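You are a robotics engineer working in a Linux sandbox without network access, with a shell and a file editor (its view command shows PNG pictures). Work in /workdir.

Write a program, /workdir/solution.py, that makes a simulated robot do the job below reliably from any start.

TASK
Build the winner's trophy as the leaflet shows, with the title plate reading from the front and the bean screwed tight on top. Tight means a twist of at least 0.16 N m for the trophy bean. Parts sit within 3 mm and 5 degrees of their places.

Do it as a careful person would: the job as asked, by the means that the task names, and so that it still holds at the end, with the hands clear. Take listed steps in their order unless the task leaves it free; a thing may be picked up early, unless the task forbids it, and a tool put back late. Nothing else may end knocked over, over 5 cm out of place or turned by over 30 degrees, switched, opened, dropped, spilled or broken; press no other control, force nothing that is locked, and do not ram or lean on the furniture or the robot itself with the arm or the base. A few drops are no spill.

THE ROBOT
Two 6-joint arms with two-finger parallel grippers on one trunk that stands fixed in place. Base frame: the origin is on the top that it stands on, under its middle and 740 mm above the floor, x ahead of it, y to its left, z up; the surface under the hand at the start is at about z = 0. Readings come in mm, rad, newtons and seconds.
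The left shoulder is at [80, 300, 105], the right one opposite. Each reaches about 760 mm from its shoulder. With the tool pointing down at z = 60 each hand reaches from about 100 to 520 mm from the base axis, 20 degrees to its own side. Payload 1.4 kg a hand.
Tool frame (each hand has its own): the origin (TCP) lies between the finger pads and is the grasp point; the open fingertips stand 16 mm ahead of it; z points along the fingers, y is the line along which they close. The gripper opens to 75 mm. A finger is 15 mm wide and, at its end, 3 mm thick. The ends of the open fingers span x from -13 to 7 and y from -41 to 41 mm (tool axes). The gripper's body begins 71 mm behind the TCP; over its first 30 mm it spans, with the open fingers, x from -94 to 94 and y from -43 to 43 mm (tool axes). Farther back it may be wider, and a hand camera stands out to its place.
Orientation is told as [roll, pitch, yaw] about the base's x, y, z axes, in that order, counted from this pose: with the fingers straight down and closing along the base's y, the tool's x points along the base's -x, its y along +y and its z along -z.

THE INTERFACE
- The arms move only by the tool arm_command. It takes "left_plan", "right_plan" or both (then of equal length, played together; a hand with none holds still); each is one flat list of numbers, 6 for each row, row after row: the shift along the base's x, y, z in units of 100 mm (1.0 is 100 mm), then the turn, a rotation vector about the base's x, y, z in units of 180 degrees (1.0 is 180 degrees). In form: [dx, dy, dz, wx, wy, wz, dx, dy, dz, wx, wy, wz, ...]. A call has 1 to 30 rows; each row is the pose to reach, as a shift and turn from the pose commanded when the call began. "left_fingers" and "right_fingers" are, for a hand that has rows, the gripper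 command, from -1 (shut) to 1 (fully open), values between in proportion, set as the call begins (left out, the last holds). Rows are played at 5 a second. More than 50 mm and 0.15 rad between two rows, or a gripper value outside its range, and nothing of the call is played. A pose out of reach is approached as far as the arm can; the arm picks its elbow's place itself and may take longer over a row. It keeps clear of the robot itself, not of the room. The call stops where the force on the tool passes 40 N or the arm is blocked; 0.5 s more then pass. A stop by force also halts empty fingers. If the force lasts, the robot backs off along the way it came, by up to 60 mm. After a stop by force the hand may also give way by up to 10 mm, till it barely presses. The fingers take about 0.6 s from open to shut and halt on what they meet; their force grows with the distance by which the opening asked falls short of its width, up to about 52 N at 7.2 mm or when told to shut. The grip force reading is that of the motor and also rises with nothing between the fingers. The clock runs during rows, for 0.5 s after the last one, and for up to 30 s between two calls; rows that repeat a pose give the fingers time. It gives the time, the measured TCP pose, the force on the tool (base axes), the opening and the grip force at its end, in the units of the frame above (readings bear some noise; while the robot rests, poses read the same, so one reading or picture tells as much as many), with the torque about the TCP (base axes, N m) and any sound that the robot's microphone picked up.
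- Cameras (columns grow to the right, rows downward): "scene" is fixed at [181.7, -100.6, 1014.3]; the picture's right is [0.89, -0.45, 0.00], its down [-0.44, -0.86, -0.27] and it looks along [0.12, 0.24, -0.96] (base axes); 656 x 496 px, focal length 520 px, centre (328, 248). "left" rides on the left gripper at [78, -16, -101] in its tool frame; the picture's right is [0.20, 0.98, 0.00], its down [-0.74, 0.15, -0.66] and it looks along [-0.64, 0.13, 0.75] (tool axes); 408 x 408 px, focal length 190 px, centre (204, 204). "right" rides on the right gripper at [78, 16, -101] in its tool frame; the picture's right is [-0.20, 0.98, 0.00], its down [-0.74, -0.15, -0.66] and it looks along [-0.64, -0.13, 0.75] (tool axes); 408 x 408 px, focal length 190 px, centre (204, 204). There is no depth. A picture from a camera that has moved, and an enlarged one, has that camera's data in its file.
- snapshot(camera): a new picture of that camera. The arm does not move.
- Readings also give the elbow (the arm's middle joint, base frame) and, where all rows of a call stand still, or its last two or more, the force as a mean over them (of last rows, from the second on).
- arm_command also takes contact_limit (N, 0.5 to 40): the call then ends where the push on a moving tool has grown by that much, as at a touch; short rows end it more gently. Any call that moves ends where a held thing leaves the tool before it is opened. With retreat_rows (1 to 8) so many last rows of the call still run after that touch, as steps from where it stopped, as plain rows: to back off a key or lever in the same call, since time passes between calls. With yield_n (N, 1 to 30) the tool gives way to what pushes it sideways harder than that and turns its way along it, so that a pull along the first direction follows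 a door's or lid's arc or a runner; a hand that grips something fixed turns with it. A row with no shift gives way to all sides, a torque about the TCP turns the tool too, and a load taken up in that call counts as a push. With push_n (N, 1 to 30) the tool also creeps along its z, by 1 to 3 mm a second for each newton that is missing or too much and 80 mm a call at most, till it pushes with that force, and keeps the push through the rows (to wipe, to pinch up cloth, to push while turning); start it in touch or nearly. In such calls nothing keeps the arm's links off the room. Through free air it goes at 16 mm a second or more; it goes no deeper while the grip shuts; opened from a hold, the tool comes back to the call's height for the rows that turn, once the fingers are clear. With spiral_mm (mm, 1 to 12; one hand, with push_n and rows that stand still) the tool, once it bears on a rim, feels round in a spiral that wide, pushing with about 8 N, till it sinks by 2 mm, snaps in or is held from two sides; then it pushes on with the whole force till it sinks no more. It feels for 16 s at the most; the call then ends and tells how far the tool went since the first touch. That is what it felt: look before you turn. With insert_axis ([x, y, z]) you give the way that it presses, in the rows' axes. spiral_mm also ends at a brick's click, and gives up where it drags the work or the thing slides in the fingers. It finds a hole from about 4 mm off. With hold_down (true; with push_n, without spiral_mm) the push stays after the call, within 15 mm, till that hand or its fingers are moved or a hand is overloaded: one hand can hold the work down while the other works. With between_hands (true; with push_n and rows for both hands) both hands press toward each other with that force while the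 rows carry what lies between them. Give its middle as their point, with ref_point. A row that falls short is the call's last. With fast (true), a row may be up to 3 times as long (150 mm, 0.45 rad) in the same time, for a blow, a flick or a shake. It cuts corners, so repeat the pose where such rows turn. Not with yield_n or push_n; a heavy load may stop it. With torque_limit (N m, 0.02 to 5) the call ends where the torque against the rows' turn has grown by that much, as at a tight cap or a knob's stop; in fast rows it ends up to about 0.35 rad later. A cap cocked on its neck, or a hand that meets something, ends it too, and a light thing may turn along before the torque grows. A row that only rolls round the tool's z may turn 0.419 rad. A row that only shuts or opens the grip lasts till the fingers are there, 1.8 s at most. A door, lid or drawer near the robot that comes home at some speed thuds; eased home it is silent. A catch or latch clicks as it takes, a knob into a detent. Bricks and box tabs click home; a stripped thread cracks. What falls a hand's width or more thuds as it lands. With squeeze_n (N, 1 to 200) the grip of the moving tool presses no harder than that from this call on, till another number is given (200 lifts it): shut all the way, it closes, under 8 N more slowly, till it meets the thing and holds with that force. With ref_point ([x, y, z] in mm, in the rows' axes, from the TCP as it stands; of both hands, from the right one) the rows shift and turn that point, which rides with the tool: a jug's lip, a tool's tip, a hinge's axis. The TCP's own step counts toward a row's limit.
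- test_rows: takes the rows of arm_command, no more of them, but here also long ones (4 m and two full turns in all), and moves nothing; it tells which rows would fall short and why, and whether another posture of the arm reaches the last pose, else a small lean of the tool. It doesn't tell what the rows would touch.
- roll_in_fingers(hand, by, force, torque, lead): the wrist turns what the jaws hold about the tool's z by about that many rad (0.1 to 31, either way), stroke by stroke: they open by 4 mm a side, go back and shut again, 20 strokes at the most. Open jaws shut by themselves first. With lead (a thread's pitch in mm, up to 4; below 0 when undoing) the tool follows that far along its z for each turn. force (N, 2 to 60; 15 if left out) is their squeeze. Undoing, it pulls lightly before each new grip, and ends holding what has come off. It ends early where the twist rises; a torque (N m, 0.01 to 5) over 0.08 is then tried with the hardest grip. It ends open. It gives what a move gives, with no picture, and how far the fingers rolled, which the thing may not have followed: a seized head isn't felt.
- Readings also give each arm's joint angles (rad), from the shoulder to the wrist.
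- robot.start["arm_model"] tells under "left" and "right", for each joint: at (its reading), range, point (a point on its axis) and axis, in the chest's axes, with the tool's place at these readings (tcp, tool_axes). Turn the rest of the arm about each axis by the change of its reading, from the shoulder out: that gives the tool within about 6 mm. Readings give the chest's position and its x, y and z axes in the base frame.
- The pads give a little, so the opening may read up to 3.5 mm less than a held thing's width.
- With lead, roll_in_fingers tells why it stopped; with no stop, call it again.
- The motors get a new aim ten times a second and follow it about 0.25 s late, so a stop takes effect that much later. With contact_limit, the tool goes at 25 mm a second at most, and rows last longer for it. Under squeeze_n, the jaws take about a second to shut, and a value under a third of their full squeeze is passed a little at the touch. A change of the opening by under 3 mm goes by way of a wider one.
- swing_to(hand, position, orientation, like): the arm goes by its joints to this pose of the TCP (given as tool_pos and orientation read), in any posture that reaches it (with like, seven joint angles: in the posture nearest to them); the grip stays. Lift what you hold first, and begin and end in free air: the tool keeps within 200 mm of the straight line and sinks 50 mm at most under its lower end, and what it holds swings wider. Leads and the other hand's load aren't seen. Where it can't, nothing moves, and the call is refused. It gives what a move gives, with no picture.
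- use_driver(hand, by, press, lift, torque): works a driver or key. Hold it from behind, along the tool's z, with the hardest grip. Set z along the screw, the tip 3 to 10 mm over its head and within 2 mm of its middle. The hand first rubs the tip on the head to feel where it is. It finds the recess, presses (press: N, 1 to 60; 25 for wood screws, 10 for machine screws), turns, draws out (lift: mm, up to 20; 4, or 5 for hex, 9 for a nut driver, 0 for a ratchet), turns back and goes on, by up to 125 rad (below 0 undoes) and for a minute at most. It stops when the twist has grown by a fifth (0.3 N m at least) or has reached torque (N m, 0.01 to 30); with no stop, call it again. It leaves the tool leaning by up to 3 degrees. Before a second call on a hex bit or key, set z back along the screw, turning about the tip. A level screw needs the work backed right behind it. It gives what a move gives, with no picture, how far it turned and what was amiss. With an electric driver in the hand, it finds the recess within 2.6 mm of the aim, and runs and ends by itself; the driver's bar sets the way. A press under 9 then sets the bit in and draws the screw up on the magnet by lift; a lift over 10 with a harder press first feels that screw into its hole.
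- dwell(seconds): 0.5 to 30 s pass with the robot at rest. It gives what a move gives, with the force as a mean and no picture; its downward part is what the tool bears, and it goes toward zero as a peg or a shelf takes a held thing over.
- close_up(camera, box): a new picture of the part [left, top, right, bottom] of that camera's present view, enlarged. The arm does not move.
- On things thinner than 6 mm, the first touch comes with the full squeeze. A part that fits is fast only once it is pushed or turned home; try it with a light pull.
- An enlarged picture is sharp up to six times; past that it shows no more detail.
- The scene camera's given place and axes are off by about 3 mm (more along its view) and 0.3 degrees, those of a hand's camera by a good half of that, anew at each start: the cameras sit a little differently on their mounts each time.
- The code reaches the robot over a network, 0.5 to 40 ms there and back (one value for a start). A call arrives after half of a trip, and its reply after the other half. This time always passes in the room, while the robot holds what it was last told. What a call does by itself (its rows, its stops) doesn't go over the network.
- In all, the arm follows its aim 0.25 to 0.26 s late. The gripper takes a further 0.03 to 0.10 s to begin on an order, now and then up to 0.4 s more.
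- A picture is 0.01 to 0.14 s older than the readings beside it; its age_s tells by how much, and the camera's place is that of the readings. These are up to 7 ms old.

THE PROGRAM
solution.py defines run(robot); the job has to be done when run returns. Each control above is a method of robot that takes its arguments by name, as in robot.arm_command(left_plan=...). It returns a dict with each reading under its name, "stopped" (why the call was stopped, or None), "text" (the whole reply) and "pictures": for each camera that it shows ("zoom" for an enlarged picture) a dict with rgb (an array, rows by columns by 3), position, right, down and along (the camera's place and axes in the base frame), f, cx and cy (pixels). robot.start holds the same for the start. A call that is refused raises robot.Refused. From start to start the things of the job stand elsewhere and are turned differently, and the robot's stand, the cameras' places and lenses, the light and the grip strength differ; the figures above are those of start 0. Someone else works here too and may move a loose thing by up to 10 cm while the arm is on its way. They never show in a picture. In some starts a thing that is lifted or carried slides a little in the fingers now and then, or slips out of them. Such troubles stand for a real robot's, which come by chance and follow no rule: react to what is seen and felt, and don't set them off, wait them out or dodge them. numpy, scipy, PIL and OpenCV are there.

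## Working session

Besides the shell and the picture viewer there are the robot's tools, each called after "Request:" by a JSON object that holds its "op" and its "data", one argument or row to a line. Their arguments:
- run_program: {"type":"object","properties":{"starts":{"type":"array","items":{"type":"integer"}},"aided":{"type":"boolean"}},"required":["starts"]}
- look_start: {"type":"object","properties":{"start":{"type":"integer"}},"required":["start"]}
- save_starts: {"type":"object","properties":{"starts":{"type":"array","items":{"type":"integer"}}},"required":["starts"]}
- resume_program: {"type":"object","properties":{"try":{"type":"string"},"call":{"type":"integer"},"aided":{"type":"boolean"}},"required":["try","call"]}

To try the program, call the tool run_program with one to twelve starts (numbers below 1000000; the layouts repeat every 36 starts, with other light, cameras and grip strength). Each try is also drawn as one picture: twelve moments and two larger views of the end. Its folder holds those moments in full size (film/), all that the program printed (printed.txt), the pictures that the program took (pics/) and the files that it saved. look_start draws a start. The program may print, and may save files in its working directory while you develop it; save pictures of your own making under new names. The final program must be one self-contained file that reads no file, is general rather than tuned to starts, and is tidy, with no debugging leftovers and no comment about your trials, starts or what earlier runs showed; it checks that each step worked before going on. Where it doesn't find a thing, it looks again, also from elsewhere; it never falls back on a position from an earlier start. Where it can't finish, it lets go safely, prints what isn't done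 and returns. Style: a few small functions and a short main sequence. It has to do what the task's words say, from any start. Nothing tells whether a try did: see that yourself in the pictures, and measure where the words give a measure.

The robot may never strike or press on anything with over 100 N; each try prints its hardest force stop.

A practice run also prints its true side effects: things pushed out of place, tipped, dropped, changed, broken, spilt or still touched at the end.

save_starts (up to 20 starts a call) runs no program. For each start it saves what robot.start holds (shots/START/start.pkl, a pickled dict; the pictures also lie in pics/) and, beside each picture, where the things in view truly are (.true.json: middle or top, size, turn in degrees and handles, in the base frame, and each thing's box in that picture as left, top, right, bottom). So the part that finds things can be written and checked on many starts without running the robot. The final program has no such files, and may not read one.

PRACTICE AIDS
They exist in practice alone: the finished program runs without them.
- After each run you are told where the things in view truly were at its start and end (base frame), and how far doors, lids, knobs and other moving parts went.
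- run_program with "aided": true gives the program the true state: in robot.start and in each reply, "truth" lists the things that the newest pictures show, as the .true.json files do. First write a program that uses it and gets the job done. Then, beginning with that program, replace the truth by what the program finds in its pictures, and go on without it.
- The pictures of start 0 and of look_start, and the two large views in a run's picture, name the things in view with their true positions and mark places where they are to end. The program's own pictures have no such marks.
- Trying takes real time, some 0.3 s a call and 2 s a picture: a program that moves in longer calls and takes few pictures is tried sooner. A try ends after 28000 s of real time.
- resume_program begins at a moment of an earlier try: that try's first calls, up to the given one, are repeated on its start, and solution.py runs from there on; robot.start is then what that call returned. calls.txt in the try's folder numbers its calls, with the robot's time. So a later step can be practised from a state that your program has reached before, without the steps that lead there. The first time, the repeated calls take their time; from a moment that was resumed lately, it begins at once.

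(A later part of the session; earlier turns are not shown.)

Request:
{"op": "run_program", "data": {
  "starts": [113]
}}

```text
start 113: the program ran to its end; ended at 32 s after 200 calls; force stops 0; side effects: none; picture: runs/033_start113/film.png
truly, at the start (base frame, mm): title plate middle [322.0, 89.0, 26.0], turned -70.0 degrees; trophy foot middle [370.0, -290.0, 9.0], turned -131.0 degrees; trophy column middle [149.0, -64.0, 17.0], turned 135.0 degrees; trophy collar middle [182.0, -221.0, 6.0], turned -27.0 degrees; trophy stem middle [381.0, 219.0, 10.0], turned -61.0 degrees; trophy saucer middle [204.0, -496.0, 10.0], turned -27.0 degrees; trophy cup middle [219.0, 245.0, 19.0], turned 21.0 degrees; trophy lid middle [354.0, -174.0, 9.0], turned -134.0 degrees; trophy bean middle [450.0, -201.0, 29.0], turned 11.0 degrees; plate rest middle [322.0, 89.0, 9.0], turned -70.0 degrees; trophy plinth middle [290.0, -50.0, 105.0], turned -90.0 degrees; leaflet middle [611.0, -3.0, 133.0], turned -92.0 degrees
truly, at the end (base frame, mm): title plate middle [322.0, 89.0, 26.0], turned -70.0 degrees; trophy foot middle [370.0, -290.0, 9.0], turned -131.0 degrees; trophy column middle [149.0, -64.0, 17.0], turned 135.0 degrees; trophy collar middle [182.0, -221.0, 6.0], turned -27.0 degrees; trophy stem middle [381.0, 219.0, 10.0], turned -61.0 degrees; trophy saucer middle [204.0, -496.0, 10.0], turned -27.0 degrees; trophy cup middle [219.0, 245.0, 19.0], turned 21.0 degrees; trophy lid middle [354.0, -174.0, 9.0], turned -134.0 degrees; trophy bean middle [450.0, -201.0, 29.0], turned 11.0 degrees

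6 foot: 9l-15:ok 9r-30:ok 9r-30:[12t9] 8l-24:[12t12] 8r-24:[12t10] 8l-30:ok 7l28:[9,12j34] 7l-30:[12t12] 7l15:[12t15] 6l-24:ok 6l-15:[12t12] 6l15:[9,12j35] 6r-15:[12t10] 6r-24:ok 5r35:ok 5l-30:ok 4l-24:ok 4l0:ok 4l0:[12t7] 4l0:[10,12t35] 3r0:[12t10] 3l0:[11j30] 2l-15:[10,11,12t37] 2l15:[12t6] 2r28:ok 2l-30:[9,10,11,12t11] 
9 foot: 10r-30:ok 9r-24:ok 9l35:ok 9l28:ok 6r-15:ok 6r-15:ok 5r0:ok 4l28:ok 4r-24:ok 4r-30:ok 3l35:ok 3l-30:ok 3r-30:ok 0l-24:ok 0r-24:ok 0r-15:[12t4] 0l35:ok 0l35:[10,12j56] 0l-30:[12t50] 0r-30:[12t51] 0r0:ok -1r-15:[12t4] -2l0:[12t52] -2r0:[10,12t30] -2r0:[12t53] -2r0:ok 
14 lid: -1r-24:ok -1r-30:ok -2r-30:ok -3r-15:ok -3r-24:ok -4r-24:ok -5r-24:ok -5r-24:ok -7r-15:[12t7] -8r-24:[12t7] -9r-30:[12t6] -9r-24:ok -9r-24:ok -9r-15:ok -10r-30:ok -10r-15:ok -10r0:[12t27] -11r-15:ok -11r-15:[12t25] -11r-30:ok -11r15:[12t33] -11r15:[12t31] -11r0:[12t19] -12r0:ok -12r0:[12t9] -12r0:[12t30] 
17 lid: 3r-30:ok 2r-24:ok 2l-30:ok 0l35:ok -1r-24:ok -4r-30:ok -5r-24:ok -8r-30:ok -8r-15:ok -8l35:ok -8l35:ok -10r-15:ok -10r-24:ok -10r-24:ok -10l35:[12t12] -10r-24:ok -12l35:[12t18] -12l-24:ok -12r0:[12t51] -12r0:[12t47] -13r-15:[12t4] -13r-15:ok -14r-24:[12t13] -15r-24:[12t6] -16r-24:[12t32] -16r-30:ok 
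22 foot: 8r-30:ok 6r-24:ok 5r-30:ok 5r-30:ok 5r-24:ok 4r-30:ok 3r-30:ok 1r-30:ok -1r-15:ok -2r-15:ok -2r-24:ok -2r-24:ok -2r-24:ok -3r-30:ok -6r-24:ok -6r-24:ok -7r-30:ok -7r-30:ok -8r-15:ok -8r-24:ok -8r-24:ok -8r0:[12t31] -8r0:ok -8r-30:ok -10r-15:ok -10r0:[12t68] 
22 lid: 4r-24:ok 1l35:ok 0r-24:[12t45] -2r-15:[12t47] -2r-24:ok -3l35:ok -4r-30:[12t47] -4l35:[12t41] -4r-24:[12t48] -5r0:[12t50] -5r-15:ok -5r-15:ok -5r-15:[12t48] -7r0:[12t50] -7r0:[11,12j27] -7r0:ok -8r-15:[11,12j24] -8r-30:[12t50] -8l-30:[12t50] -8r-30:[12t50] -8l35:[12t45] -8l-30:[12t50] -8l28:[12t42] -9r-15:[12t50] -9r0:[12t50] -9r0:[11,12t33] 
31 saucer: 4r-24:ok 0r-24:ok -5r-24:ok -5r-24:ok -6r-15:ok -7r-30:ok -7r-30:ok -7r-15:ok -8r-24:ok -9r-24:ok -12r-15:ok -12r-15:ok -13r-24:[12t6] -14r-24:ok -16r0:ok -16r0:ok -16r0:[12t49] -16r0:[12t42] -17r15:[12t60] -17r15:[12t62] -17r-15:[12t19] -17r-15:[12t30] -17r-30:[12t25] -17r-30:ok -17r-24:[12t6] -18r0:[12t44] 
(['stopped', 'text', 'right hand would fall short', 'pictures'], "right hand would fall short: row 12 (row 12: the arm would meet the robot's body; short by 44.0 mm and 0.0 rad; no clear posture reaches the last pose from here; it does with the tool turned by [-0.209, 0.157, 0.0] rad about the base axes)")
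```

```bash
cd /workdir && ls && wc -l src/* && cat dev/build.sh && cat src/a_geometry.py src/b_shapes.py src/c_arms.py
```

```text
dev
pics
runs
shots
solution.py
src
src_bak1
src_bak2
start0
tmp
  120 src/a_geometry.py
   33 src/b_shapes.py
   89 src/c_arms.py
  141 src/d_world.py
  181 src/e_outlines.py
  187 src/f_recognising.py
  201 src/g_motion.py
  120 src/h_views.py
  179 src/i_plans.py
  258 src/j_steps.py
  173 src/k_job.py
 1682 total
#!/bin/bash
# usage: build.sh [extra dev files]; writes lib.py (sources only) and solution.py
cd /workdir; cat src/[a-z]_*.py > dev/lib.py; cat dev/lib.py "$@" > solution.py
"""Builds the winner's trophy: the plate into its slot, seven parts onto the rod, the bean on top.

One Kalman filter holds the places of all things together with the errors of the arms and
cameras. Outlines fitted to the pictures feed it, and every move is aimed through it.
Units are mm and rad, poses are 4 x 4 matrices.
"""
import collections
import contextlib
import copy
import itertools
from math import acos, asin, atan2, hypot, pi, radians

import cv2
import numpy as np
from numpy.linalg import inv, norm
from scipy.ndimage import gaussian_filter1d
from scipy.optimize import minimize
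from scipy.spatial import ConvexHull
from scipy.spatial.transform import Rotation

# ---------------------------------------------------------------- geometry

X, Y, Z = np.eye(3)


def pose(shift=(0, 0, 0), turn=(0, 0, 0)):
    result = np.eye(4)
    result[:3, :3] = cv2.Rodrigues(np.array(turn, float))[0]
    result[:3, 3] = shift
    return result


def turn_of(frame):
    return Rotation.from_matrix(frame[:3, :3]).as_rotvec()


def yaw_of(frame):
    return atan2(frame[1, 0], frame[0, 0])


def wrap(angle):
    return (angle + pi) % (2 * pi) - pi


def carry(frame, points):
    return np.asarray(points) @ frame[:3, :3].T + frame[:3, 3]


def raised(frame, height):
    return pose(height * Z) @ frame


def adjoint(frame):
    """Maps a small shift and turn in this frame to the same motion in the base frame."""
    axes, (x, y, z) = frame[:3, :3], frame[:3, 3]
    result = np.kron(np.eye(2), axes)
    result[:3, 3:] = np.array([[0, -z, y], [z, 0, -x], [-y, x, 0]]) @ axes
    return result


def between(start, end, step=30.0, angle=0.1):
    """Poses along the straight way from start (left out) to end."""
    shift, turn = end[:3, 3] - start[:3, 3], turn_of(inv(start) @ end)
    count = int(max(norm(shift) / step, norm(turn) / angle)) + 1
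    return [pose(shift * t) @ start @ pose(turn=turn * t) for t in np.arange(1, count + 1) / count]


class Solid:
    """A convex body: its corners, its faces and a ball around it."""

    def __init__(self, points):
        hull = ConvexHull(points)
        self.points = points[hull.vertices]
        self.faces = np.unique(hull.equations.round(5), axis=0)
        self.middle = (points.min(0) + points.max(0)) / 2
        self.radius = norm(points - self.middle, axis=1).max()

    def heights(self, points):
        return points @ self.faces[:, :3].T + self.faces[:, 3]

    def blocks(self, eye, points, margin):
        """Which of the sight lines from the eye to the points pass through this body."""
        near, far = self.heights(eye) - margin, self.heights(points) - margin
        share = near / (near - far + 1e-9)
        enter = np.where(near > 0, np.where(far < 0, share, 2), 0).max(1)
        return enter < np.where((near <= 0) & (far > 0), share, 1).min(1)


def ring(radius, z, x=0.0, flat=1.0, count=48):
    angle = np.arange(count) * 2 * pi / count
    return np.c_[x + radius * np.cos(angle), flat * radius * np.sin(angle), np.full(count, z)]


def lathe(*profile, **options):
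    return Solid(np.vstack([ring(radius, z, **options) for radius, z in profile]))


def corners(xs, ys, zs):
    return np.array(list(itertools.product(xs, ys, zs)), float)


def block(*spans):
    return Solid(corners(*spans))


def clearance(movers, fixed, enough=40.0):
    """A lower bound of the distance between two lists of (solid, frame), told up to `enough`."""
    if not movers or not fixed:
        return enough
    balls = [np.array([[*carry(f, s.middle), s.radius] for s, f in group]) for group in (movers, fixed)]
    apart = norm(balls[0][:, None, :3] - balls[1][:, :3], axis=2) - balls[0][:, 3:] - balls[1][:, 3]
    for i, j in np.argwhere(apart < enough):
        (a, frame_a), (b, frame_b) = movers[i], fixed[j]
        relative = inv(frame_a) @ frame_b
        gap = b.heights(carry(inv(relative), a.points)).min(0).max()
        if gap < enough:
            enough = min(enough, max(gap, a.heights(carry(relative, b.points)).min(0).max()))
    return enough


# ---------------------------------------------------------------- the things

ROD_X, ROD_TOP, PLINTH_TOP, SLOT_X = 12.0, 211.5, 42.0, -50.0
ORDER = ["foot", "column", "collar", "stem", "saucer", "cup", "lid"]
HEIGHT = dict(foot=18, column=34, collar=12, stem=20, saucer=20, cup=38, lid=17, bean=58, plate=36)
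BEAN = [(15.4 * np.cos(t), 34.4 + 23.6 * np.sin(t)) for t in np.linspace(-1.2, 1.5, 12)]
HANDLE = [((36.6 + (7 + 3.3 * np.cos(b)) * np.cos(a)), 3.3 * np.sin(b), 23.5 + (7 + 3.3 * np.cos(b)) * np.sin(a))
          for a in np.linspace(-pi / 2, pi / 2, 9) for b in np.linspace(-pi / 2, pi / 2, 5)]
SOLIDS = dict(
    plinth=[Solid(np.vstack([corners((-x, x), (-y, y), zs) for x, y, zs in
                             ((65, 57, (3, 41)), (64, 58, (3, 41)), (64, 57, (2, PLINTH_TOP)))])),
            block((SLOT_X - 6, SLOT_X + 6), (-50, 50), (PLINTH_TOP, 51)),
            lathe((3.8, PLINTH_TOP), (3.8, 209.8), (2.9, ROD_TOP), x=ROD_X)],
    foot=[lathe((27.2, 0), (28, 0.6), (28, 9.7), (19.3, 14)), lathe((19.3, 14), (17, 18))],
    column=[lathe((14.5, 0), (16.5, 8.5), (17, 17), (16.5, 25.5), (14.5, 34))],
    collar=[lathe((18.5, 0), (21, 2), (21, 10), (18.5, 12))],
    stem=[lathe((12.4, 0), (13, 0.6), (13, 19.4), (12.4, 20))],
    saucer=[lathe((19, 0), (42, 9), (42, 12.2)), lathe((14, 12.2), (14, 19), (13.2, 20))],
    cup=[lathe((15.8, 0), (27, 13.2), (29.3, 37.3), (28.6, 38)), Solid(np.vstack([HANDLE, corners((27,), (-2.3, 2.3), (13.2, 33.8))]))],
    lid=[lathe((28, 0), (29, 1), (29, 4), (12, 7.2)), lathe((12, 7.2), (12, 15.7), (11, 17))],
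    bean=[lathe((12, 0), (12, 3), (8.3, 13.2)), lathe(*BEAN, flat=0.77, count=32)],
    plate=[block((-1.5, 1.5), (-45, 45), (0, 36))],
    rest=[block((-22, 22), (-52, 52), (0, 8)), block((-5.7, 5.7), (-51, 51), (8, 17))],
    leaflet=[Solid(np.vstack([corners((-96, -93), (-210, 210), (0,)), corners((57,), (-210, 210), (265,))]))],
    stand=[lathe((52, 0), (52, 40), count=16), Solid(np.vstack([ring(36, 40, count=8), ring(30, 750, -300, count=8)])),
           block((26, 97), (200, 400), (-9, 2)), block((26, 97), (-400, -200), (-9, 2))])
RIMS = dict(plinth=[corners((SLOT_X - 6, SLOT_X + 6), (-50, 50), (51,)), ring(2.9, ROD_TOP, ROD_X)],
            plate=[corners((-1.5, 1.5), ys, zs) for ys, zs in (((-45, 45), (36,)), ((45,), (0, 36)), ((-45,), (0, 36)))],
            rest=[corners((-22, 22), (-52, 52), (8,)), corners((-5.7, 5.7), (-51, 51), (17,))],
            foot=[ring(4.9, 18), ring(17, 18)],
            column=[ring(14.5, 34), ring(4.7, 34)], collar=[ring(21, 10), ring(5, 12)], stem=[ring(4.7, 20)],
            saucer=[ring(5, 20)], cup=[ring(28.6, 38), ring(26.8, 38)], lid=[ring(4.7, 17), ring(29, 4)])

# ---------------------------------------------------------------- the arms

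SIDE = dict(left=1, right=-1)
OTHER = dict(left="right", right="left")
DOWN = pose(turn=pi * Y)
AXES = (Z, Y, Y, Y, Z, X)
STEPS = [pose(), pose(20 * X), pose(264 * Z, -pi / 2 * Y), pose((245, 0, 60)), pose(74 * X), pose()]
FLANGE = pose(turn=pi / 2 * Y) @ pose((44, 0, 166.3))
LOW = np.array([-2.58, -1.536, 0.035, -1.536, -1.45, -2.06])
HIGH = np.array([2.58, 2.06, 3.054, 1.536, 1.45, 2.06])
FRICTION = np.array([3.3, 10, 7.5, 8, 8.5, 4.5]) / 1000  # how far a motor trails its command
BACKLASH = np.array([3.2, 0.9, 0.3, 0.5, 1.4, 1.2]) / 1000  # how far a link trails its motor
# Spreads of an arm's errors: joint zeros, sag, place of its base, of its tool, and a passing remainder.
ARM_SPREAD = np.r_[[0.01] * 3, [0.035] * 3, [0.008] * 3, [6] * 3, 0.005, 0.012, 0.005, [1.5] * 3, [0.005] * 3,
                   [0.8] * 3, [0.003] * 3]
LINKS = [[lathe((48, -105), (48, 45), count=12)], [block((-38, 38), (-45, 45), (-35, 300))],
         [Solid(np.vstack([corners((-35, 60), (-45, 45), (-35, 95)), corners((280,), (-38, 38), (25, 95))]))],
         [block((-30, 108), (-36, 36), (-34, 85))], [], []]
PALM = [block((-96, 6), (-43, 43), (-97, -70)), lathe((34, -215), (34, -97), x=-44, count=12),
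        block((-94, -70), (-15, 15), (-125, -95))]
TIP = [(16, -4.5, 4.5, 1.6), (15.2, -6, 6.3, 2.7), (-12, -28.7, 7, 6.9)]
ROOT = [(-12, -28.7, 7, 6.9), (-55, -60, 7, 25), (-70, -60, 7, 25)]
SPUR = [(-42, -50, 7, 8), (-56, -96, 7, 14), (-70, -96, 7, 14)]
CORNER = np.array([7.0, 0, 16.0])  # the lowest point of a tilted finger


def finger_piece(sections, side, pad=0.0):
    """From sections of (z, least x, greatest x, thickness)."""
    return Solid(np.vstack([corners(xs, (side * pad, side * (pad + thick)), (z,)) for z, *xs, thick in sections]))


FINGERS = {side: [finger_piece(piece, side) for piece in (TIP, ROOT, SPUR)] for side in (1, -1)}
SOLIDS["fingertips"] = [finger_piece(TIP, side, 37.6) for side in (1, -1)]
LENSES = {hand: [block((68, 100), (-17 * side - 16, -17 * side + 16), (-124, -96)),
                 block((-15, 80), (-24, 24), (-128, -113))] for hand, side in SIDE.items()}


def chain(hand, joints, base=np.eye(4)):
    """The frames of the six links and of the tool."""
    frames = [pose((60, 300 * SIDE[hand], 105)) @ base]
    for step, axis, angle in zip(STEPS, AXES, joints):
        frames.append(frames[-1] @ step @ pose(turn=axis * angle))
    return frames[1:] + [frames[-1] @ FLANGE]


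def joints_for(hand, tool):
    """The joint angles at which the readings give this tool pose, or None."""
    wrist = tool @ inv(FLANGE)
    x, y, z = wrist[:3, 3] - (60, 300 * SIDE[hand], 105)
    swing = atan2(y, x)
    axes = pose(turn=-swing * Z) @ wrist
    pitch = atan2(-axes[2, 0], axes[0, 0])
    out, up = hypot(x, y) - 20 - 74 * np.cos(pitch), z + 74 * np.sin(pitch)
    span, forearm = hypot(out, up), hypot(245, 60)
    if not 15 < span < 264 + forearm - 3:
        return None
    shoulder = atan2(out, up) - acos((264 ** 2 + span ** 2 - forearm ** 2) / (528 * span))
    elbow = pi - acos((264 ** 2 + forearm ** 2 - span ** 2) / (528 * forearm)) + atan2(60, 245)
    return np.array([swing, shoulder, elbow, pitch - shoulder - elbow + pi / 2,
                     asin(np.clip(axes[1, 0], -1, 1)), atan2(-axes[1, 2], axes[1, 1])])


def true_chain(hand, joints, errors):
    """The chain with the arm's errors, and the load on the three joints that sag."""
    frames = chain(hand, joints)
    reach = [frame[:2, 3] @ frames[0][:2, 0] for frame in frames]
    load = [np.dot([0, 0, 1.4, 0.7, 0.7, 0.4, 0.3], np.subtract(reach, reach[1])) / 800,
            np.dot([0, 0, 0, 0.7, 0.7, 0.4, 0.3], np.subtract(reach, reach[2])) / 500,
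            np.dot([0, 0, 0, 0, 0.5, 0.1, 0.3], np.subtract(reach, reach[3])) / 100]
    frames = chain(hand, joints + errors[:6] + np.r_[0, (0.006 + errors[6:9]) * load, 0, 0],
                   pose(errors[9:12], errors[12:15]))
    frames[6] = frames[6] @ pose(*(errors[15:21] + errors[21:]).reshape(2, 3))
    return frames, load


def hand_bodies(hand, tool, opening):
    fingers = [(piece, tool @ pose(side * opening / 2 * Y)) for side in FINGERS for piece in FINGERS[side]]
    return fingers + [(solid, tool) for solid in PALM + LENSES[hand]]


def link_bodies(frames):
    return [(solid, frame) for solids, frame in zip(LINKS, frames) for solid in solids]


def pointing(heading, tilt):
    """The tool closing level, with its fingers tilted from straight down toward the heading."""
    return pose(turn=heading * Z) @ pose(turn=-tilt * Y) @ DOWN
```

```bash
cd /workdir && cat src/d_world.py src/e_outlines.py src/f_recognising.py
```

```text
# ---------------------------------------------------------------- what is known of the world

def spread(shift, turn):
    """Six standard deviations from mm and degrees, each one number or three."""
    return np.r_[np.ones(3) * shift, np.radians(np.ones(3) * turn)]


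def tool_reading(reply, hand):
    frame = pose(reply[hand + "_tool_pos"], Rotation.from_euler("xyz", reply[hand + "_orientation"]).as_rotvec())
    return frame @ DOWN


def camera_reading(picture):
    frame = pose(picture["position"])
    frame[:3, :3] = Rotation.from_matrix(np.c_[picture["right"], picture["down"], picture["along"]]).as_matrix()
    return frame


class World:
    """A tree of frames (hands, cameras, things) whose errors one Kalman filter estimates."""

    def __init__(self, start):
        self.state, self.cov = np.zeros(0), np.zeros((0, 0))
        self.slots, self.tree, self.give = {}, {}, {}
        self.found, self.hunches, self.grasps = set(), {}, []
        self.motors, self.joints, self.opening = {}, {}, {}
        for hand in SIDE:
            self.renew(hand, ARM_SPREAD)
            mount = inv(tool_reading(start, hand)) @ camera_reading(start["pictures"][hand])
            self.put(hand + " camera", hand, mount, spread((1.1, 1.1, 1.8), 0.2))
        self.put("scene camera", None, camera_reading(start["pictures"]["scene"]), spread((3, 3, 8), 0.3))
        self.put("stand", None, pose(), spread(0, 0))
        self.read(start)

    def renew(self, name, deviations):
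        """Forgets the estimate of a node's error."""
        if name not in self.slots:
            self.slots[name] = len(self.state) + np.arange(len(deviations))
            self.state, self.cov = np.pad(self.state, (0, len(deviations))), np.pad(self.cov, (0, len(deviations)))
        slots = self.slots[name]
        self.state[slots] = self.cov[slots] = self.cov[:, slots] = 0
        self.loosen(name, deviations)

    def loosen(self, name, deviations):
        """Adds doubt: one deviation for each error, or a matrix whose columns are ways to be off."""
        ways = np.diag(deviations) if deviations.ndim == 1 else deviations
        self.cov[np.ix_(self.slots[name], self.slots[name])] += ways @ ways.T

    def put(self, name, parent, place, deviations):
        self.tree[name], self.give[name] = (parent, place), deviations
        self.renew(name, deviations)

    def follow(self, hand, motors):
        """Moves the links after the motors, through the backlash; the passing error fades on the way."""
        before = self.joints.get(hand, motors)
        self.motors[hand], self.joints[hand] = motors, np.clip(before, motors - BACKLASH, motors + BACKLASH)
        moved = norm(self.joints[hand] - before)
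        slots, keep = self.slots[hand][21:], np.exp(-moved / 0.6 - min(0.05, 5 * moved))
        self.state[slots] *= keep
        self.cov[slots] *= keep
        self.cov[:, slots] *= keep
        self.cov[slots, slots] += (1 - keep ** 2) * ARM_SPREAD[21:] ** 2

    def read(self, reply):
        for hand, side in SIDE.items():
            swing, shoulder, _, elbow, pitch, sway, roll = reply[hand + "_joint angles"]
            self.follow(hand, np.array([-side * swing, shoulder, elbow, pitch, side * (sway - pi / 2), -side * roll]))
            self.opening[hand] = reply[hand + "_opening"]

    def links(self, hand, joints=None):
        return true_chain(hand, self.joints[hand] if joints is None else joints, self.state[self.slots[hand]])[0]

    def frame(self, name):
        if name is None:
            return np.eye(4)
        if name in SIDE:
            return self.links(name)[6]
        parent, place = self.tree[name]
        return self.frame(parent) @ place @ pose(*self.state[self.slots[name]].reshape(2, 3))

    def jacobian(self, name):
        """How the frame moves with each error, as a motion in the base frame."""
        result = np.zeros((6, len(self.state)))
        if name in SIDE:
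            frames, load = true_chain(name, self.joints[name], self.state[self.slots[name]])
            hinges = np.array([adjoint(frame)[:, 3:] @ axis for frame, axis in zip(frames, AXES)]).T
            base, tool = adjoint(pose(frames[0][:3, 3])), adjoint(frames[6])
            result[:, self.slots[name]] = np.hstack([hinges, hinges[:, 1:4] * load, base, tool, tool])
        elif name is not None:
            result = self.jacobian(self.parent(name))
            result[:, self.slots[name]] = adjoint(self.frame(name))
        return result

    def doubt(self, name, other, point):
        """The covariance of a point of one frame as seen from another."""
        motion = adjoint(pose(-point))[:3] @ (self.jacobian(name) - self.jacobian(other))
        return motion @ self.cov @ motion.T

    def gain(self, motion, info, trust=1.0):
        cross = self.cov @ motion.T / trust
        return cross @ inv(np.eye(len(info)) + info @ motion @ cross)

    def learn(self, name, camera, motion, info, pull):
        """The Kalman update. A surprise is put down to the thing having shifted or to the arm's play."""
        hand = self.parent(camera)
        for share in 0.15 * 1.5 ** np.arange(8):
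            if pull @ motion @ (self.gain(motion, info, 0.01) - self.gain(motion, info)) @ pull < 13:
                break
            self.loosen(name, share * self.give[name])
            if hand:
                self.loosen(hand, 2 * share * ARM_SPREAD * (np.arange(len(ARM_SPREAD)) >= 21))
        gain = self.gain(motion, info)
        self.state = self.state + gain @ pull
        cov = self.cov - gain @ info @ motion @ self.cov
        self.cov = (cov + cov.T) / 2

    def solve(self, hand, tool, margin=0.03):
        """The joint readings that truly bring the tool to this pose, or None."""
        aim = tool
        for _ in range(4):
            joints = joints_for(hand, aim)
            if joints is None:
                return None
            aim = tool @ inv(self.links(hand, joints)[6]) @ aim
        return joints if (joints > LOW + margin).all() and (joints < HIGH - margin).all() else None

    def parent(self, name):
        return self.tree[name][0] if name in self.tree else None

    def things(self, parent=...):
        return [name for name in SOLIDS if name in self.tree and parent in (..., self.parent(name))]

    def bodies(self, names):
        return [(solid, frame) for name in names for frame in [self.frame(name)] for solid in SOLIDS[name]]

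    def arm_bodies(self, hand, joints=None):
        frames = self.links(hand, joints)
        return hand_bodies(hand, frames[6], self.opening[hand]) + link_bodies(frames)



# ---------------------------------------------------------------- fitting outlines

CHANNELS = np.array([[1 / 3, 1.0, -0.6], [1 / 3, 0, 1.2], [1 / 3, -1.0, -0.6]], np.float32)


class View:
    """One picture, good for as long as its camera has not moved."""

    def __init__(self, world, camera, picture):
        self.world, self.camera, self.rgb = world, camera + " camera", picture["rgb"]
        self.focal, self.centre = picture["f"], np.array([picture["cx"], picture["cy"]])
        self.size = np.array(self.rgb.shape[1::-1])
        self.colour = self.rgb.astype(np.float32) @ CHANNELS

    def project(self, points):
        """Pixels and depths of points in the base frame."""
        local = carry(inv(self.world.frame(self.camera)), points)
        return local[..., :2] / np.maximum(local[..., 2:], 1) * self.focal + self.centre, local[..., 2]

    def ground(self, pixels, height=0.0):
        """Where the sight lines through these pixels come down to that height."""
        frame = self.world.frame(self.camera)
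        rays = np.c_[(pixels - self.centre) / self.focal, np.ones(len(pixels))] @ frame[:3, :3].T
        return frame[:3, 3] + rays * (height - frame[2, 3]) / np.minimum(rays[:, 2:], -0.01)

    def within(self, pixels, border=3):
        return ((pixels > border) & (pixels < self.size - border)).all(-1)

    def slopes(self, points):
        """How the pixels change with the points: n x 2 x 3."""
        pixels, depth = self.project(points)
        axes = self.world.frame(self.camera)[:3, :3].T
        return (self.focal * axes[:2] - (pixels - self.centre)[..., None] * axes[2]) / depth[:, None, None]


def hidden(eye, points, bodies, margin):
    """Which points some body hides from the eye."""
    result = np.zeros(len(points), bool)
    rays = (points - eye) / norm(points - eye, axis=1, keepdims=True)
    for solid, frame in bodies:
        middle = carry(frame, solid.middle) - eye
        near = (norm(np.cross(rays, middle), axis=1) < solid.radius + abs(margin)) & ~result
        if near.any() and solid.heights(carry(inv(frame), eye)).max() > margin:
            result[near] = solid.blocks(carry(inv(frame), eye), carry(inv(frame), points[near]), margin)
    return result


def border(view, points, step):
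    """Points along the picture's outline of a convex shape, with their outward normals."""
    pixels, depth = view.project(points)
    if depth.min() < 10 or np.abs(pixels).max() > 2e4:
        return np.zeros((0, 3)), np.zeros((0, 2))
    a = cv2.convexHull(pixels.astype(np.float32), returnPoints=False).ravel()
    b = np.roll(a, -1)
    sides = pixels[b] - pixels[a]
    ends = np.r_[0, np.cumsum(norm(sides, axis=1))]
    marks = np.arange(step / 2, ends[-1], step)
    side = np.searchsorted(ends, marks) - 1
    length = np.diff(ends)[side, None]
    share = (marks - ends[side])[:, None] / length
    keep = view.within(pixels[a[side]] + share * sides[side])
    near, far = (1 - share) / depth[a[side], None], share / depth[b[side], None]
    spots = (near * points[a[side]] + far * points[b[side]]) / (near + far)
    return spots[keep], (sides[side, ::-1] * (1, -1) / length)[keep]


def outline(view, name, step=5):
    """The visible edges of a thing: points in its own frame, and their normals in the picture."""
    world = view.world
    frame, eye = world.frame(name), world.frame(view.camera)[:3, 3]
    own, found = world.bodies([name]), []
    shapes = [(solid.points, [body for body in own if body[0] is not solid], 0.4) for solid, _ in own]
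    for points, rest, margin in shapes + [(rim, own, -0.3) for rim in RIMS.get(name, [])]:
        spots, normals = border(view, carry(frame, points), step)
        found.append(np.c_[spots, normals][~hidden(eye, spots, rest, margin)])
    found = np.vstack(found)
    if name == "fingertips":
        found = found[carry(inv(frame), found[:, :3])[:, 2] > -3]
    else:
        found = found[~hidden(eye, found[:, :3], world.bodies(n for n in world.things() if n != name), 0.7)]
        found = found[~hidden(eye, found[:, :3], world.arm_bodies("left") + world.arm_bodies("right"), 1.2)]
    return carry(inv(frame), found[:, :3]), found[:, 3:]


def best_shift(view, pixels, normals, doubt):
    """The shift in the picture, within its doubt, that lays the outline on the strongest edges."""
    reach = np.minimum(3.5 * np.sqrt(np.diag(doubt)) + 4, 150)
    stride = max(1.0, reach.max() / 30)
    blurred = cv2.GaussianBlur(view.colour, (0, 0), 0.6 + 0.7 * stride)
    scale = stride / (blurred[..., :1] + 25) / 8
    across, along = (cv2.Sobel(blurred, -1, *order) * scale for order in ((1, 0), (0, 1)))
    shifts = np.stack(np.meshgrid(*[np.arange(-r, r, stride) for r in reach]), -1).reshape(-1, 2)
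    few = slice(None, None, len(pixels) // 150 + 1)
    spots = pixels[few] + shifts[:, None]
    u, v = np.clip(spots, 0, view.size - 1).astype(int).transpose(2, 0, 1)
    a, b, (nu, nv) = across[v, u], along[v, u], normals[few].T[..., None].astype(np.float32)
    edge = np.maximum(norm(a * nu + b * nv, axis=2) - norm(b * nu - a * nv, axis=2), 0) * view.within(spots)
    far = np.einsum("ni,ij,nj->n", shifts, inv(doubt + 4 * np.eye(2)), shifts)
    return shifts[np.argmax((edge / (edge + 0.04)).mean(1) - 0.006 * far)]


def nearest_edges(view, pixels, normals, width):
    """For each outline point the offset of the likeliest edge along its normal, and that edge's strength."""
    offsets = np.arange(-3 * width - 2, 3 * width + 2.1, 0.5)
    line = pixels[:, None] + offsets[:, None] * normals[:, None] - 0.5
    profile = sum(cv2.remap(view.colour, (line + k * normals[:, None, ::-1] * (1, -1)).astype(np.float32), None,
                            cv2.INTER_LINEAR, borderMode=cv2.BORDER_REPLICATE) for k in range(-2, 3)) / 5
    slope = norm(gaussian_filter1d(profile, 2.2, axis=1, order=1, mode="nearest"), axis=2)
    slope *= 2 / (profile[..., 0].mean(1, keepdims=True) + 25)
    before, here, after = slope[:, :-2], slope[:, 1:-1], slope[:, 2:]
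    strength = here ** 2 / (here ** 2 + 0.025 ** 2) * ((here >= before) & (here > after))
    choice = (strength * here ** 0.3 * np.exp(-offsets[1:-1] ** 2 / (2 * width ** 2))).argmax(1)
    before, here, after, strength = (a[np.arange(len(pixels)), choice] for a in (before, here, after, strength))
    return offsets[choice + 1] + np.clip((before - after) / (before - 2 * here + after - 1e-9), -1, 1) / 4, strength


def agreement(normals, good):
    """The share of an outline that lies on edges, in the direction in which it is worst."""
    weights = (normals @ np.linalg.eigh(normals.T @ normals)[1]) ** 2
    return ((good @ weights + 4 * good.mean()) / (weights.sum(0) + 4)).min()


def pixel_rows(view, points, normals, middle):
    """How far outline points move along their normals for a small shift and turn about the middle."""
    pull = np.einsum("ni,nij->nj", normals, view.slopes(points))
    return np.c_[pull, np.cross(points - middle, pull)]


def fit(view, name, needed=0.6):
    """Lays a thing's outline on the picture and, if it sits well, lets the filter learn from that.

    Gives the share of the outline that lies on edges, or 0 if too little of it is in sight.
    """
    world = view.world
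    spots, normals = outline(view, name)
    if len(spots) < 12:
        return 0.0
    points = carry(world.frame(name), spots)
    middle = points.mean(0)
    slope, ray = view.slopes(middle[None])[0], middle - world.frame(view.camera)[:3, 3]
    per_mm = norm(slope[0])
    doubt = slope @ world.doubt(name, view.camera, middle) @ slope.T + per_mm ** 2 * np.eye(2)
    shift = best_shift(view, view.project(points)[0], normals, 2 * doubt)
    warp = pixel_rows(view, points, normals, middle)
    warp -= normals @ np.linalg.lstsq(normals, warp)[0]
    # Each picture has errors of its own, most of all in the distance that it tells by size.
    by_size = hypot(0.25, 0.08 * per_mm) / (np.std(warp[:, :3] @ ray) + 1)
    noise = np.r_[spread(hypot(0.15, 0.3 / per_mm), 0.2), by_size]
    world.renew("picture", noise)
    prior, finest, width = world.state.copy(), 1.5 * max(1, per_mm / 4), 0
    for count in itertools.count():
        if count % 3 == 1:
            spots, normals = outline(view, name)
            if len(spots) < 12:
                world.state = prior
                return 0.0
        motion = adjoint(pose(-middle)) @ (world.jacobian(name) - world.jacobian(view.camera))
        if count == 0:
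            doubt = np.sqrt(((warp @ motion @ world.cov) * (warp @ motion)).sum(1).max())
            width = np.clip(3 * doubt, 3 * finest, 10 * finest)
        own = world.slots["picture"]
        motion[:, own] = np.c_[np.eye(6), np.r_[ray, 0, 0, 0]]
        points = carry(world.frame(name), spots)
        rows = pixel_rows(view, points, normals, middle)
        lead = shift * (count == 0) + normals * (rows @ motion[:, own] @ world.state[own])[:, None]
        offset, strength = nearest_edges(view, view.project(points)[0] + lead, normals, width)
        weight = strength / (1 + (offset / (0.8 * width)) ** 2) ** 2
        weight *= min(1, 20 / (weight.sum() + 1e-9)) / (0.35 * min(width, 3 * finest)) ** 2
        miss = offset + normals @ shift * (count == 0) + rows @ (motion @ (world.state - prior))
        evidence = motion, rows.T @ (rows * weight[:, None]), rows.T @ (weight * miss)
        world.state = prior + world.gain(*evidence[:2], trust=0.15) @ evidence[2]
        if width == finest:
            break
        width = max(0.85 * width, finest)
    world.state, share = prior, agreement(normals, (np.abs(offset) < 0.8 * width) & (strength > 0.4))
    if share >= needed:
        world.loosen("picture", 8 * (1 - share) * noise)
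        world.learn(name, view.camera, *evidence)
    return share


# ---------------------------------------------------------------- recognising things

# Warmth, redness and lightness, as logarithms counted from the blue of the table.
TINTS = dict(plinth=(0.23, 0, -0.5), leaflet=(0.36, 0, 0.4), rest=(0.9, -0.2, -0.3), foot=(1.2, -0.6, -0.4),
             column=(0.55, 0.1, -0.6), collar=(0.2, 0, -0.1), stem=(1.0, 1.1, -0.6), saucer=(1.2, -0.6, -0.3),
             cup=(1.4, -0.6, -0.7), lid=(0.42, -0.05, 0.5), bean=(1.1, -0.15, -0.9))
FIRST_YAWS = dict(plinth=np.arange(4) * pi / 2, leaflet=[0], rest=[-0.8, 0, 0.8], cup=np.arange(8) * pi / 4,
                  bean=np.arange(3) * pi / 3)
MARBLE_TOP = corners((-65, 65), (-58, 58), (PLINTH_TOP,))  # the plinth's sides mirror the table
SLOT_RAILS = corners((SLOT_X - 4, SLOT_X + 4), np.linspace(-45, 45, 7), (50,))
Guess = collections.namedtuple("Guess", "score name place in_sight")


class Segments:
    """What stands out from the table in one picture, as patches at several levels of contrast, largest first."""

    def __init__(self, view):
        self.view, self.free, self.patches = view, self.open_table(view), []
        if self.free.sum() < 500:
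            return
        logs = np.log(cv2.GaussianBlur(view.rgb.astype(np.float32), (0, 0), 1) + 8)
        self.tints = logs @ np.float32([[1, 1, 1 / 3], [0, -2, 1 / 3], [-1, 1, 1 / 3]])
        sample = self.tints[self.free][::7]
        self.tints -= np.median(sample[sample[:, 0] <= np.median(sample[:, 0])], axis=0)
        contrast = (self.tints[..., 0] + 0.3 * np.clip(self.tints[..., 2], 0, 0.6)) * self.free
        for level in (0.13, 0.22, 0.4, 0.65):
            for contour in cv2.findContours(np.uint8(contrast > level), cv2.RETR_EXTERNAL, cv2.CHAIN_APPROX_SIMPLE)[0]:
                if cv2.contourArea(contour) > 30:
                    self.patches.append((cv2.drawContours(0 * np.uint8(self.free), [contour], 0, 1, -1) > 0) & self.free)
        self.patches.sort(key=lambda patch: -patch.sum())

    @staticmethod
    def open_table(view):
        """Which pixels look at the table, past the robot and what it has built."""
        world, shape = view.world, view.size[::-1] // 4
        ground = view.ground(np.indices(shape)[::-1].reshape(2, -1).T * 4.0 + 2)
        robot = world.arm_bodies("left") + world.arm_bodies("right")
        robot += world.bodies(["stand"] + world.things("left") + world.things("right"))
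        robot += world.bodies(world.things("plinth") if "plinth" in world.found else [])
        free = (np.abs(ground[:, :2] - (350, 0)) < (400, 780)).all(1)
        free[free] = ~hidden(world.frame(view.camera)[:3, 3], ground[free], robot, 2.5)
        return free.reshape(shape).repeat(4, 0).repeat(4, 1)

    def share_on(self, mask, points):
        pixels = self.view.project(points)[0]
        columns, rows = pixels[self.view.within(pixels)].astype(int).T
        return mask[rows, columns].sum() / len(points)

    def match(self, patch, name, yaw):
        """Slides and turns a thing on the table till its picture covers the patch best: the overlap and the place."""
        view, body = self.view, SOLIDS[name][0]
        shapes, to_camera = shapes_of(view.world, name), inv(view.world.frame(view.camera))
        left, top, width, height = cv2.boundingRect(np.uint8(patch))
        low = np.maximum((left - width // 2 - 4, top - height // 2 - 4), 0)
        window = np.s_[low[1]:top + 3 * height // 2 + 4, low[0]:left + 3 * width // 2 + 4]
        patch, free = patch[window], self.free[window]

        def place(x, y, turn=0.0):
            return pose((x, y, 0), (yaw + turn / body.radius) * Z)

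        def drawn(shapes, values):
            mask, frame = np.zeros(patch.shape, np.uint8), to_camera @ place(*values)
            for points in shapes:
                local = carry(frame, points)
                pixels = local[:, :2] / np.maximum(local[:, 2:], 20) * view.focal + view.centre - low - 0.5
                cv2.fillConvexPoly(mask, cv2.convexHull(np.int32(8 * pixels)), 1, shift=3)
            return mask.view(bool) & free

        def overlap(values):
            whole = drawn(shapes, values)
            sure = drawn([MARBLE_TOP], values) if name == "plinth" else whole
            return np.count_nonzero(whole & patch) / np.count_nonzero(sure | patch)

        middle = view.ground(np.argwhere(patch).mean(0)[None, ::-1] + low, min(body.middle[2], 40))[0]
        first = np.r_[middle[:2], [0] * (name in FIRST_YAWS)]
        if overlap(first) < 0.3:
            return 0.0, None
        simplex = first + body.radius / 3 * np.eye(len(first) + 1, len(first))
        best = minimize(lambda values: -overlap(values), first, method="Nelder-Mead",
                        options=dict(initial_simplex=simplex, xatol=body.radius / 50, fatol=0.01))
        return -best.fun, place(*best.x)

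    def guesses(self, patch):
        """What a patch may be, by its colour and shape."""
        tint = np.median(self.tints[patch], axis=0)
        for name, usual in TINTS.items():
            leeway, base = 0.08 + 0.35 * hypot(*usual[:2]), SOLIDS[name][0].points
            oddness = norm((tint - usual) / (leeway, 0.6 * leeway, 0.5))
            for yaw in FIRST_YAWS.get(name, [0]) if oddness < 2 and not self.view.world.parent(name) else []:
                overlap, place = self.match(patch, name, yaw)
                if overlap < 0.55 or name == "leaflet" and place[0, 0] < 0.7:
                    continue
                in_sight = self.share_on(self.free, carry(place, base[base[:, 2] < 60]))
                if name == "plinth":
                    in_sight = 1.5 * min(in_sight, self.share_on(self.tints[..., 0] > 0.45, carry(place, SLOT_RAILS)))
                if in_sight > 0.45:
                    yield Guess(overlap - 0.05 * oddness ** 2, name, place, in_sight)


def shapes_of(world, name):
    """The corners of a thing's bodies and of what it carries, in its own frame."""
    carried = [(solid.points, inv(world.frame(name)) @ frame) for solid, frame in world.bodies(world.things(name))]
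    if name == "rest" and "plate" not in world.tree:
        carried = [(SOLIDS["plate"][0].points, pose(8 * Z))]
    return [solid.points for solid in SOLIDS[name]] + [carry(frame, points) for points, frame in carried]


def book_found(world, name, place):
    """Enters a thing as newly seen. The plate stands in its rest with its face toward the robot."""
    if name == "rest":
        place = place @ pose(turn=pi * Z * (place[0, 0] < 0))
        if "plate" not in world.tree:
            world.put("plate", "rest", pose(8 * Z), spread((0.3, 0.7, 0.2), (0.1, 1, 0.2)))
    world.found.add(name)
    world.put(name, None, place, spread((4, 4, 0.1), (0.1, 0.1, 3)))
    world.loosen(name, spread((40, 40, 8), (3, 3, 4)) if name == "leaflet" else spread((40, 40, 0), (0, 0, 4)))


def pin(view, name, place):
    """Tells the filter in which direction the camera saw a thing. Gives False, and does not, if that is too far off."""
    world, point = view.world, view.world.frame(name)[:3, 3]
    across = np.linalg.svd(place[None, :3, 3] - world.frame(view.camera)[:3, 3])[2][1:] / 3
    off, doubt = across @ (place[:3, 3] - point), across @ world.doubt(name, view.camera, point) @ across.T
    turn = wrap((yaw_of(place) - yaw_of(world.frame(name))) * (2 if name in ("rest", "bean") else 1))
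    if off @ inv(doubt + np.eye(2)) @ off > 16 or name in FIRST_YAWS and abs(turn) > 0.25:
        return False
    rows = np.c_[across, np.zeros((2, 3))]
    motion = adjoint(pose(-point)) @ (world.jacobian(name) - world.jacobian(view.camera))
    world.learn(name, view.camera, motion, rows.T @ rows, rows.T @ off)
    return True


def trial(view, guess):
    """How well a guess's outline fits, tried on a copy of the filter and with some freedom in distance."""
    view = copy.copy(view)
    view.world = copy.deepcopy(view.world)
    book_found(view.world, guess.name, guess.place)
    view.world.loosen(guess.name, spread((0, 0, 6), (1, 1, 0)))
    pin(view, guess.name, guess.place)
    return fit(view, guess.name, needed=2)


def alike(guess, other):
    return guess.name == other.name and (guess.name != "plinth" or (guess.place.T @ other.place)[0, 0] > 0.8)


def recognise(view, point):
    """Enters the thing that an enlarged picture shows in front of a point, and gives its name.

    A thing that is not shown beyond doubt is only kept as a hunch.
    """
    world, segments, tried = view.world, Segments(view), []
    central = [patch for patch in segments.patches if segments.share_on(patch, point[None])]
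    found = sorted((guess for patch in central for guess in segments.guesses(patch)), key=lambda guess: -guess.score)
    for guess in found:
        if guess.score > found[0].score - 0.15 and not any(alike(guess, other) for _, other in tried):
            tried.append((guess.score + trial(view, guess), guess))
    tried.sort(key=lambda entry: -entry[0])
    note('tried',' '.join('%s %.2f %.2f %.0f s%.1f|'%(g.name,g.score,t-g.score,yaw_of(g.place)*57.3,g.in_sight) for t,g in tried))
    if not tried or tried[0][0] < 1.2:
        return None
    merit, (score, name, place, in_sight) = tried[0]
    handle_unclear = name == "cup" and any(guess.name == name and guess.score > score - 0.012
                                           and (guess.place.T @ place)[0, 0] < 0.9 for guess in found)
    enough = max([score + 0.65 if name == "plinth" else 1.3] + [rival for rival, _ in tried[1:]]) + 0.1
    if merit < enough or in_sight < 0.85 or handle_unclear:
        if merit > world.hunches.get(name, [0])[0]:
            world.hunches[name] = merit, place[:3, 3]
        return None
    if name == "leaflet" or name not in world.found or not pin(view, name, place):
        book_found(world, name, place)
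        pin(view, name, place)
    fit(view, name, 0.75)
    return name


def lose(world, name):
    """Notes that a thing is no longer where it was believed to be."""
    point = world.frame(name)[:3, 3] * (1, 1, 0)
    if world.parent(name):
        world.put(name, None, pose(point), spread(0, 0))
    world.found.discard(name)
    world.hunches.pop(name, None)
    if name != "plinth":
        world.hunches[name] = 0, point
```

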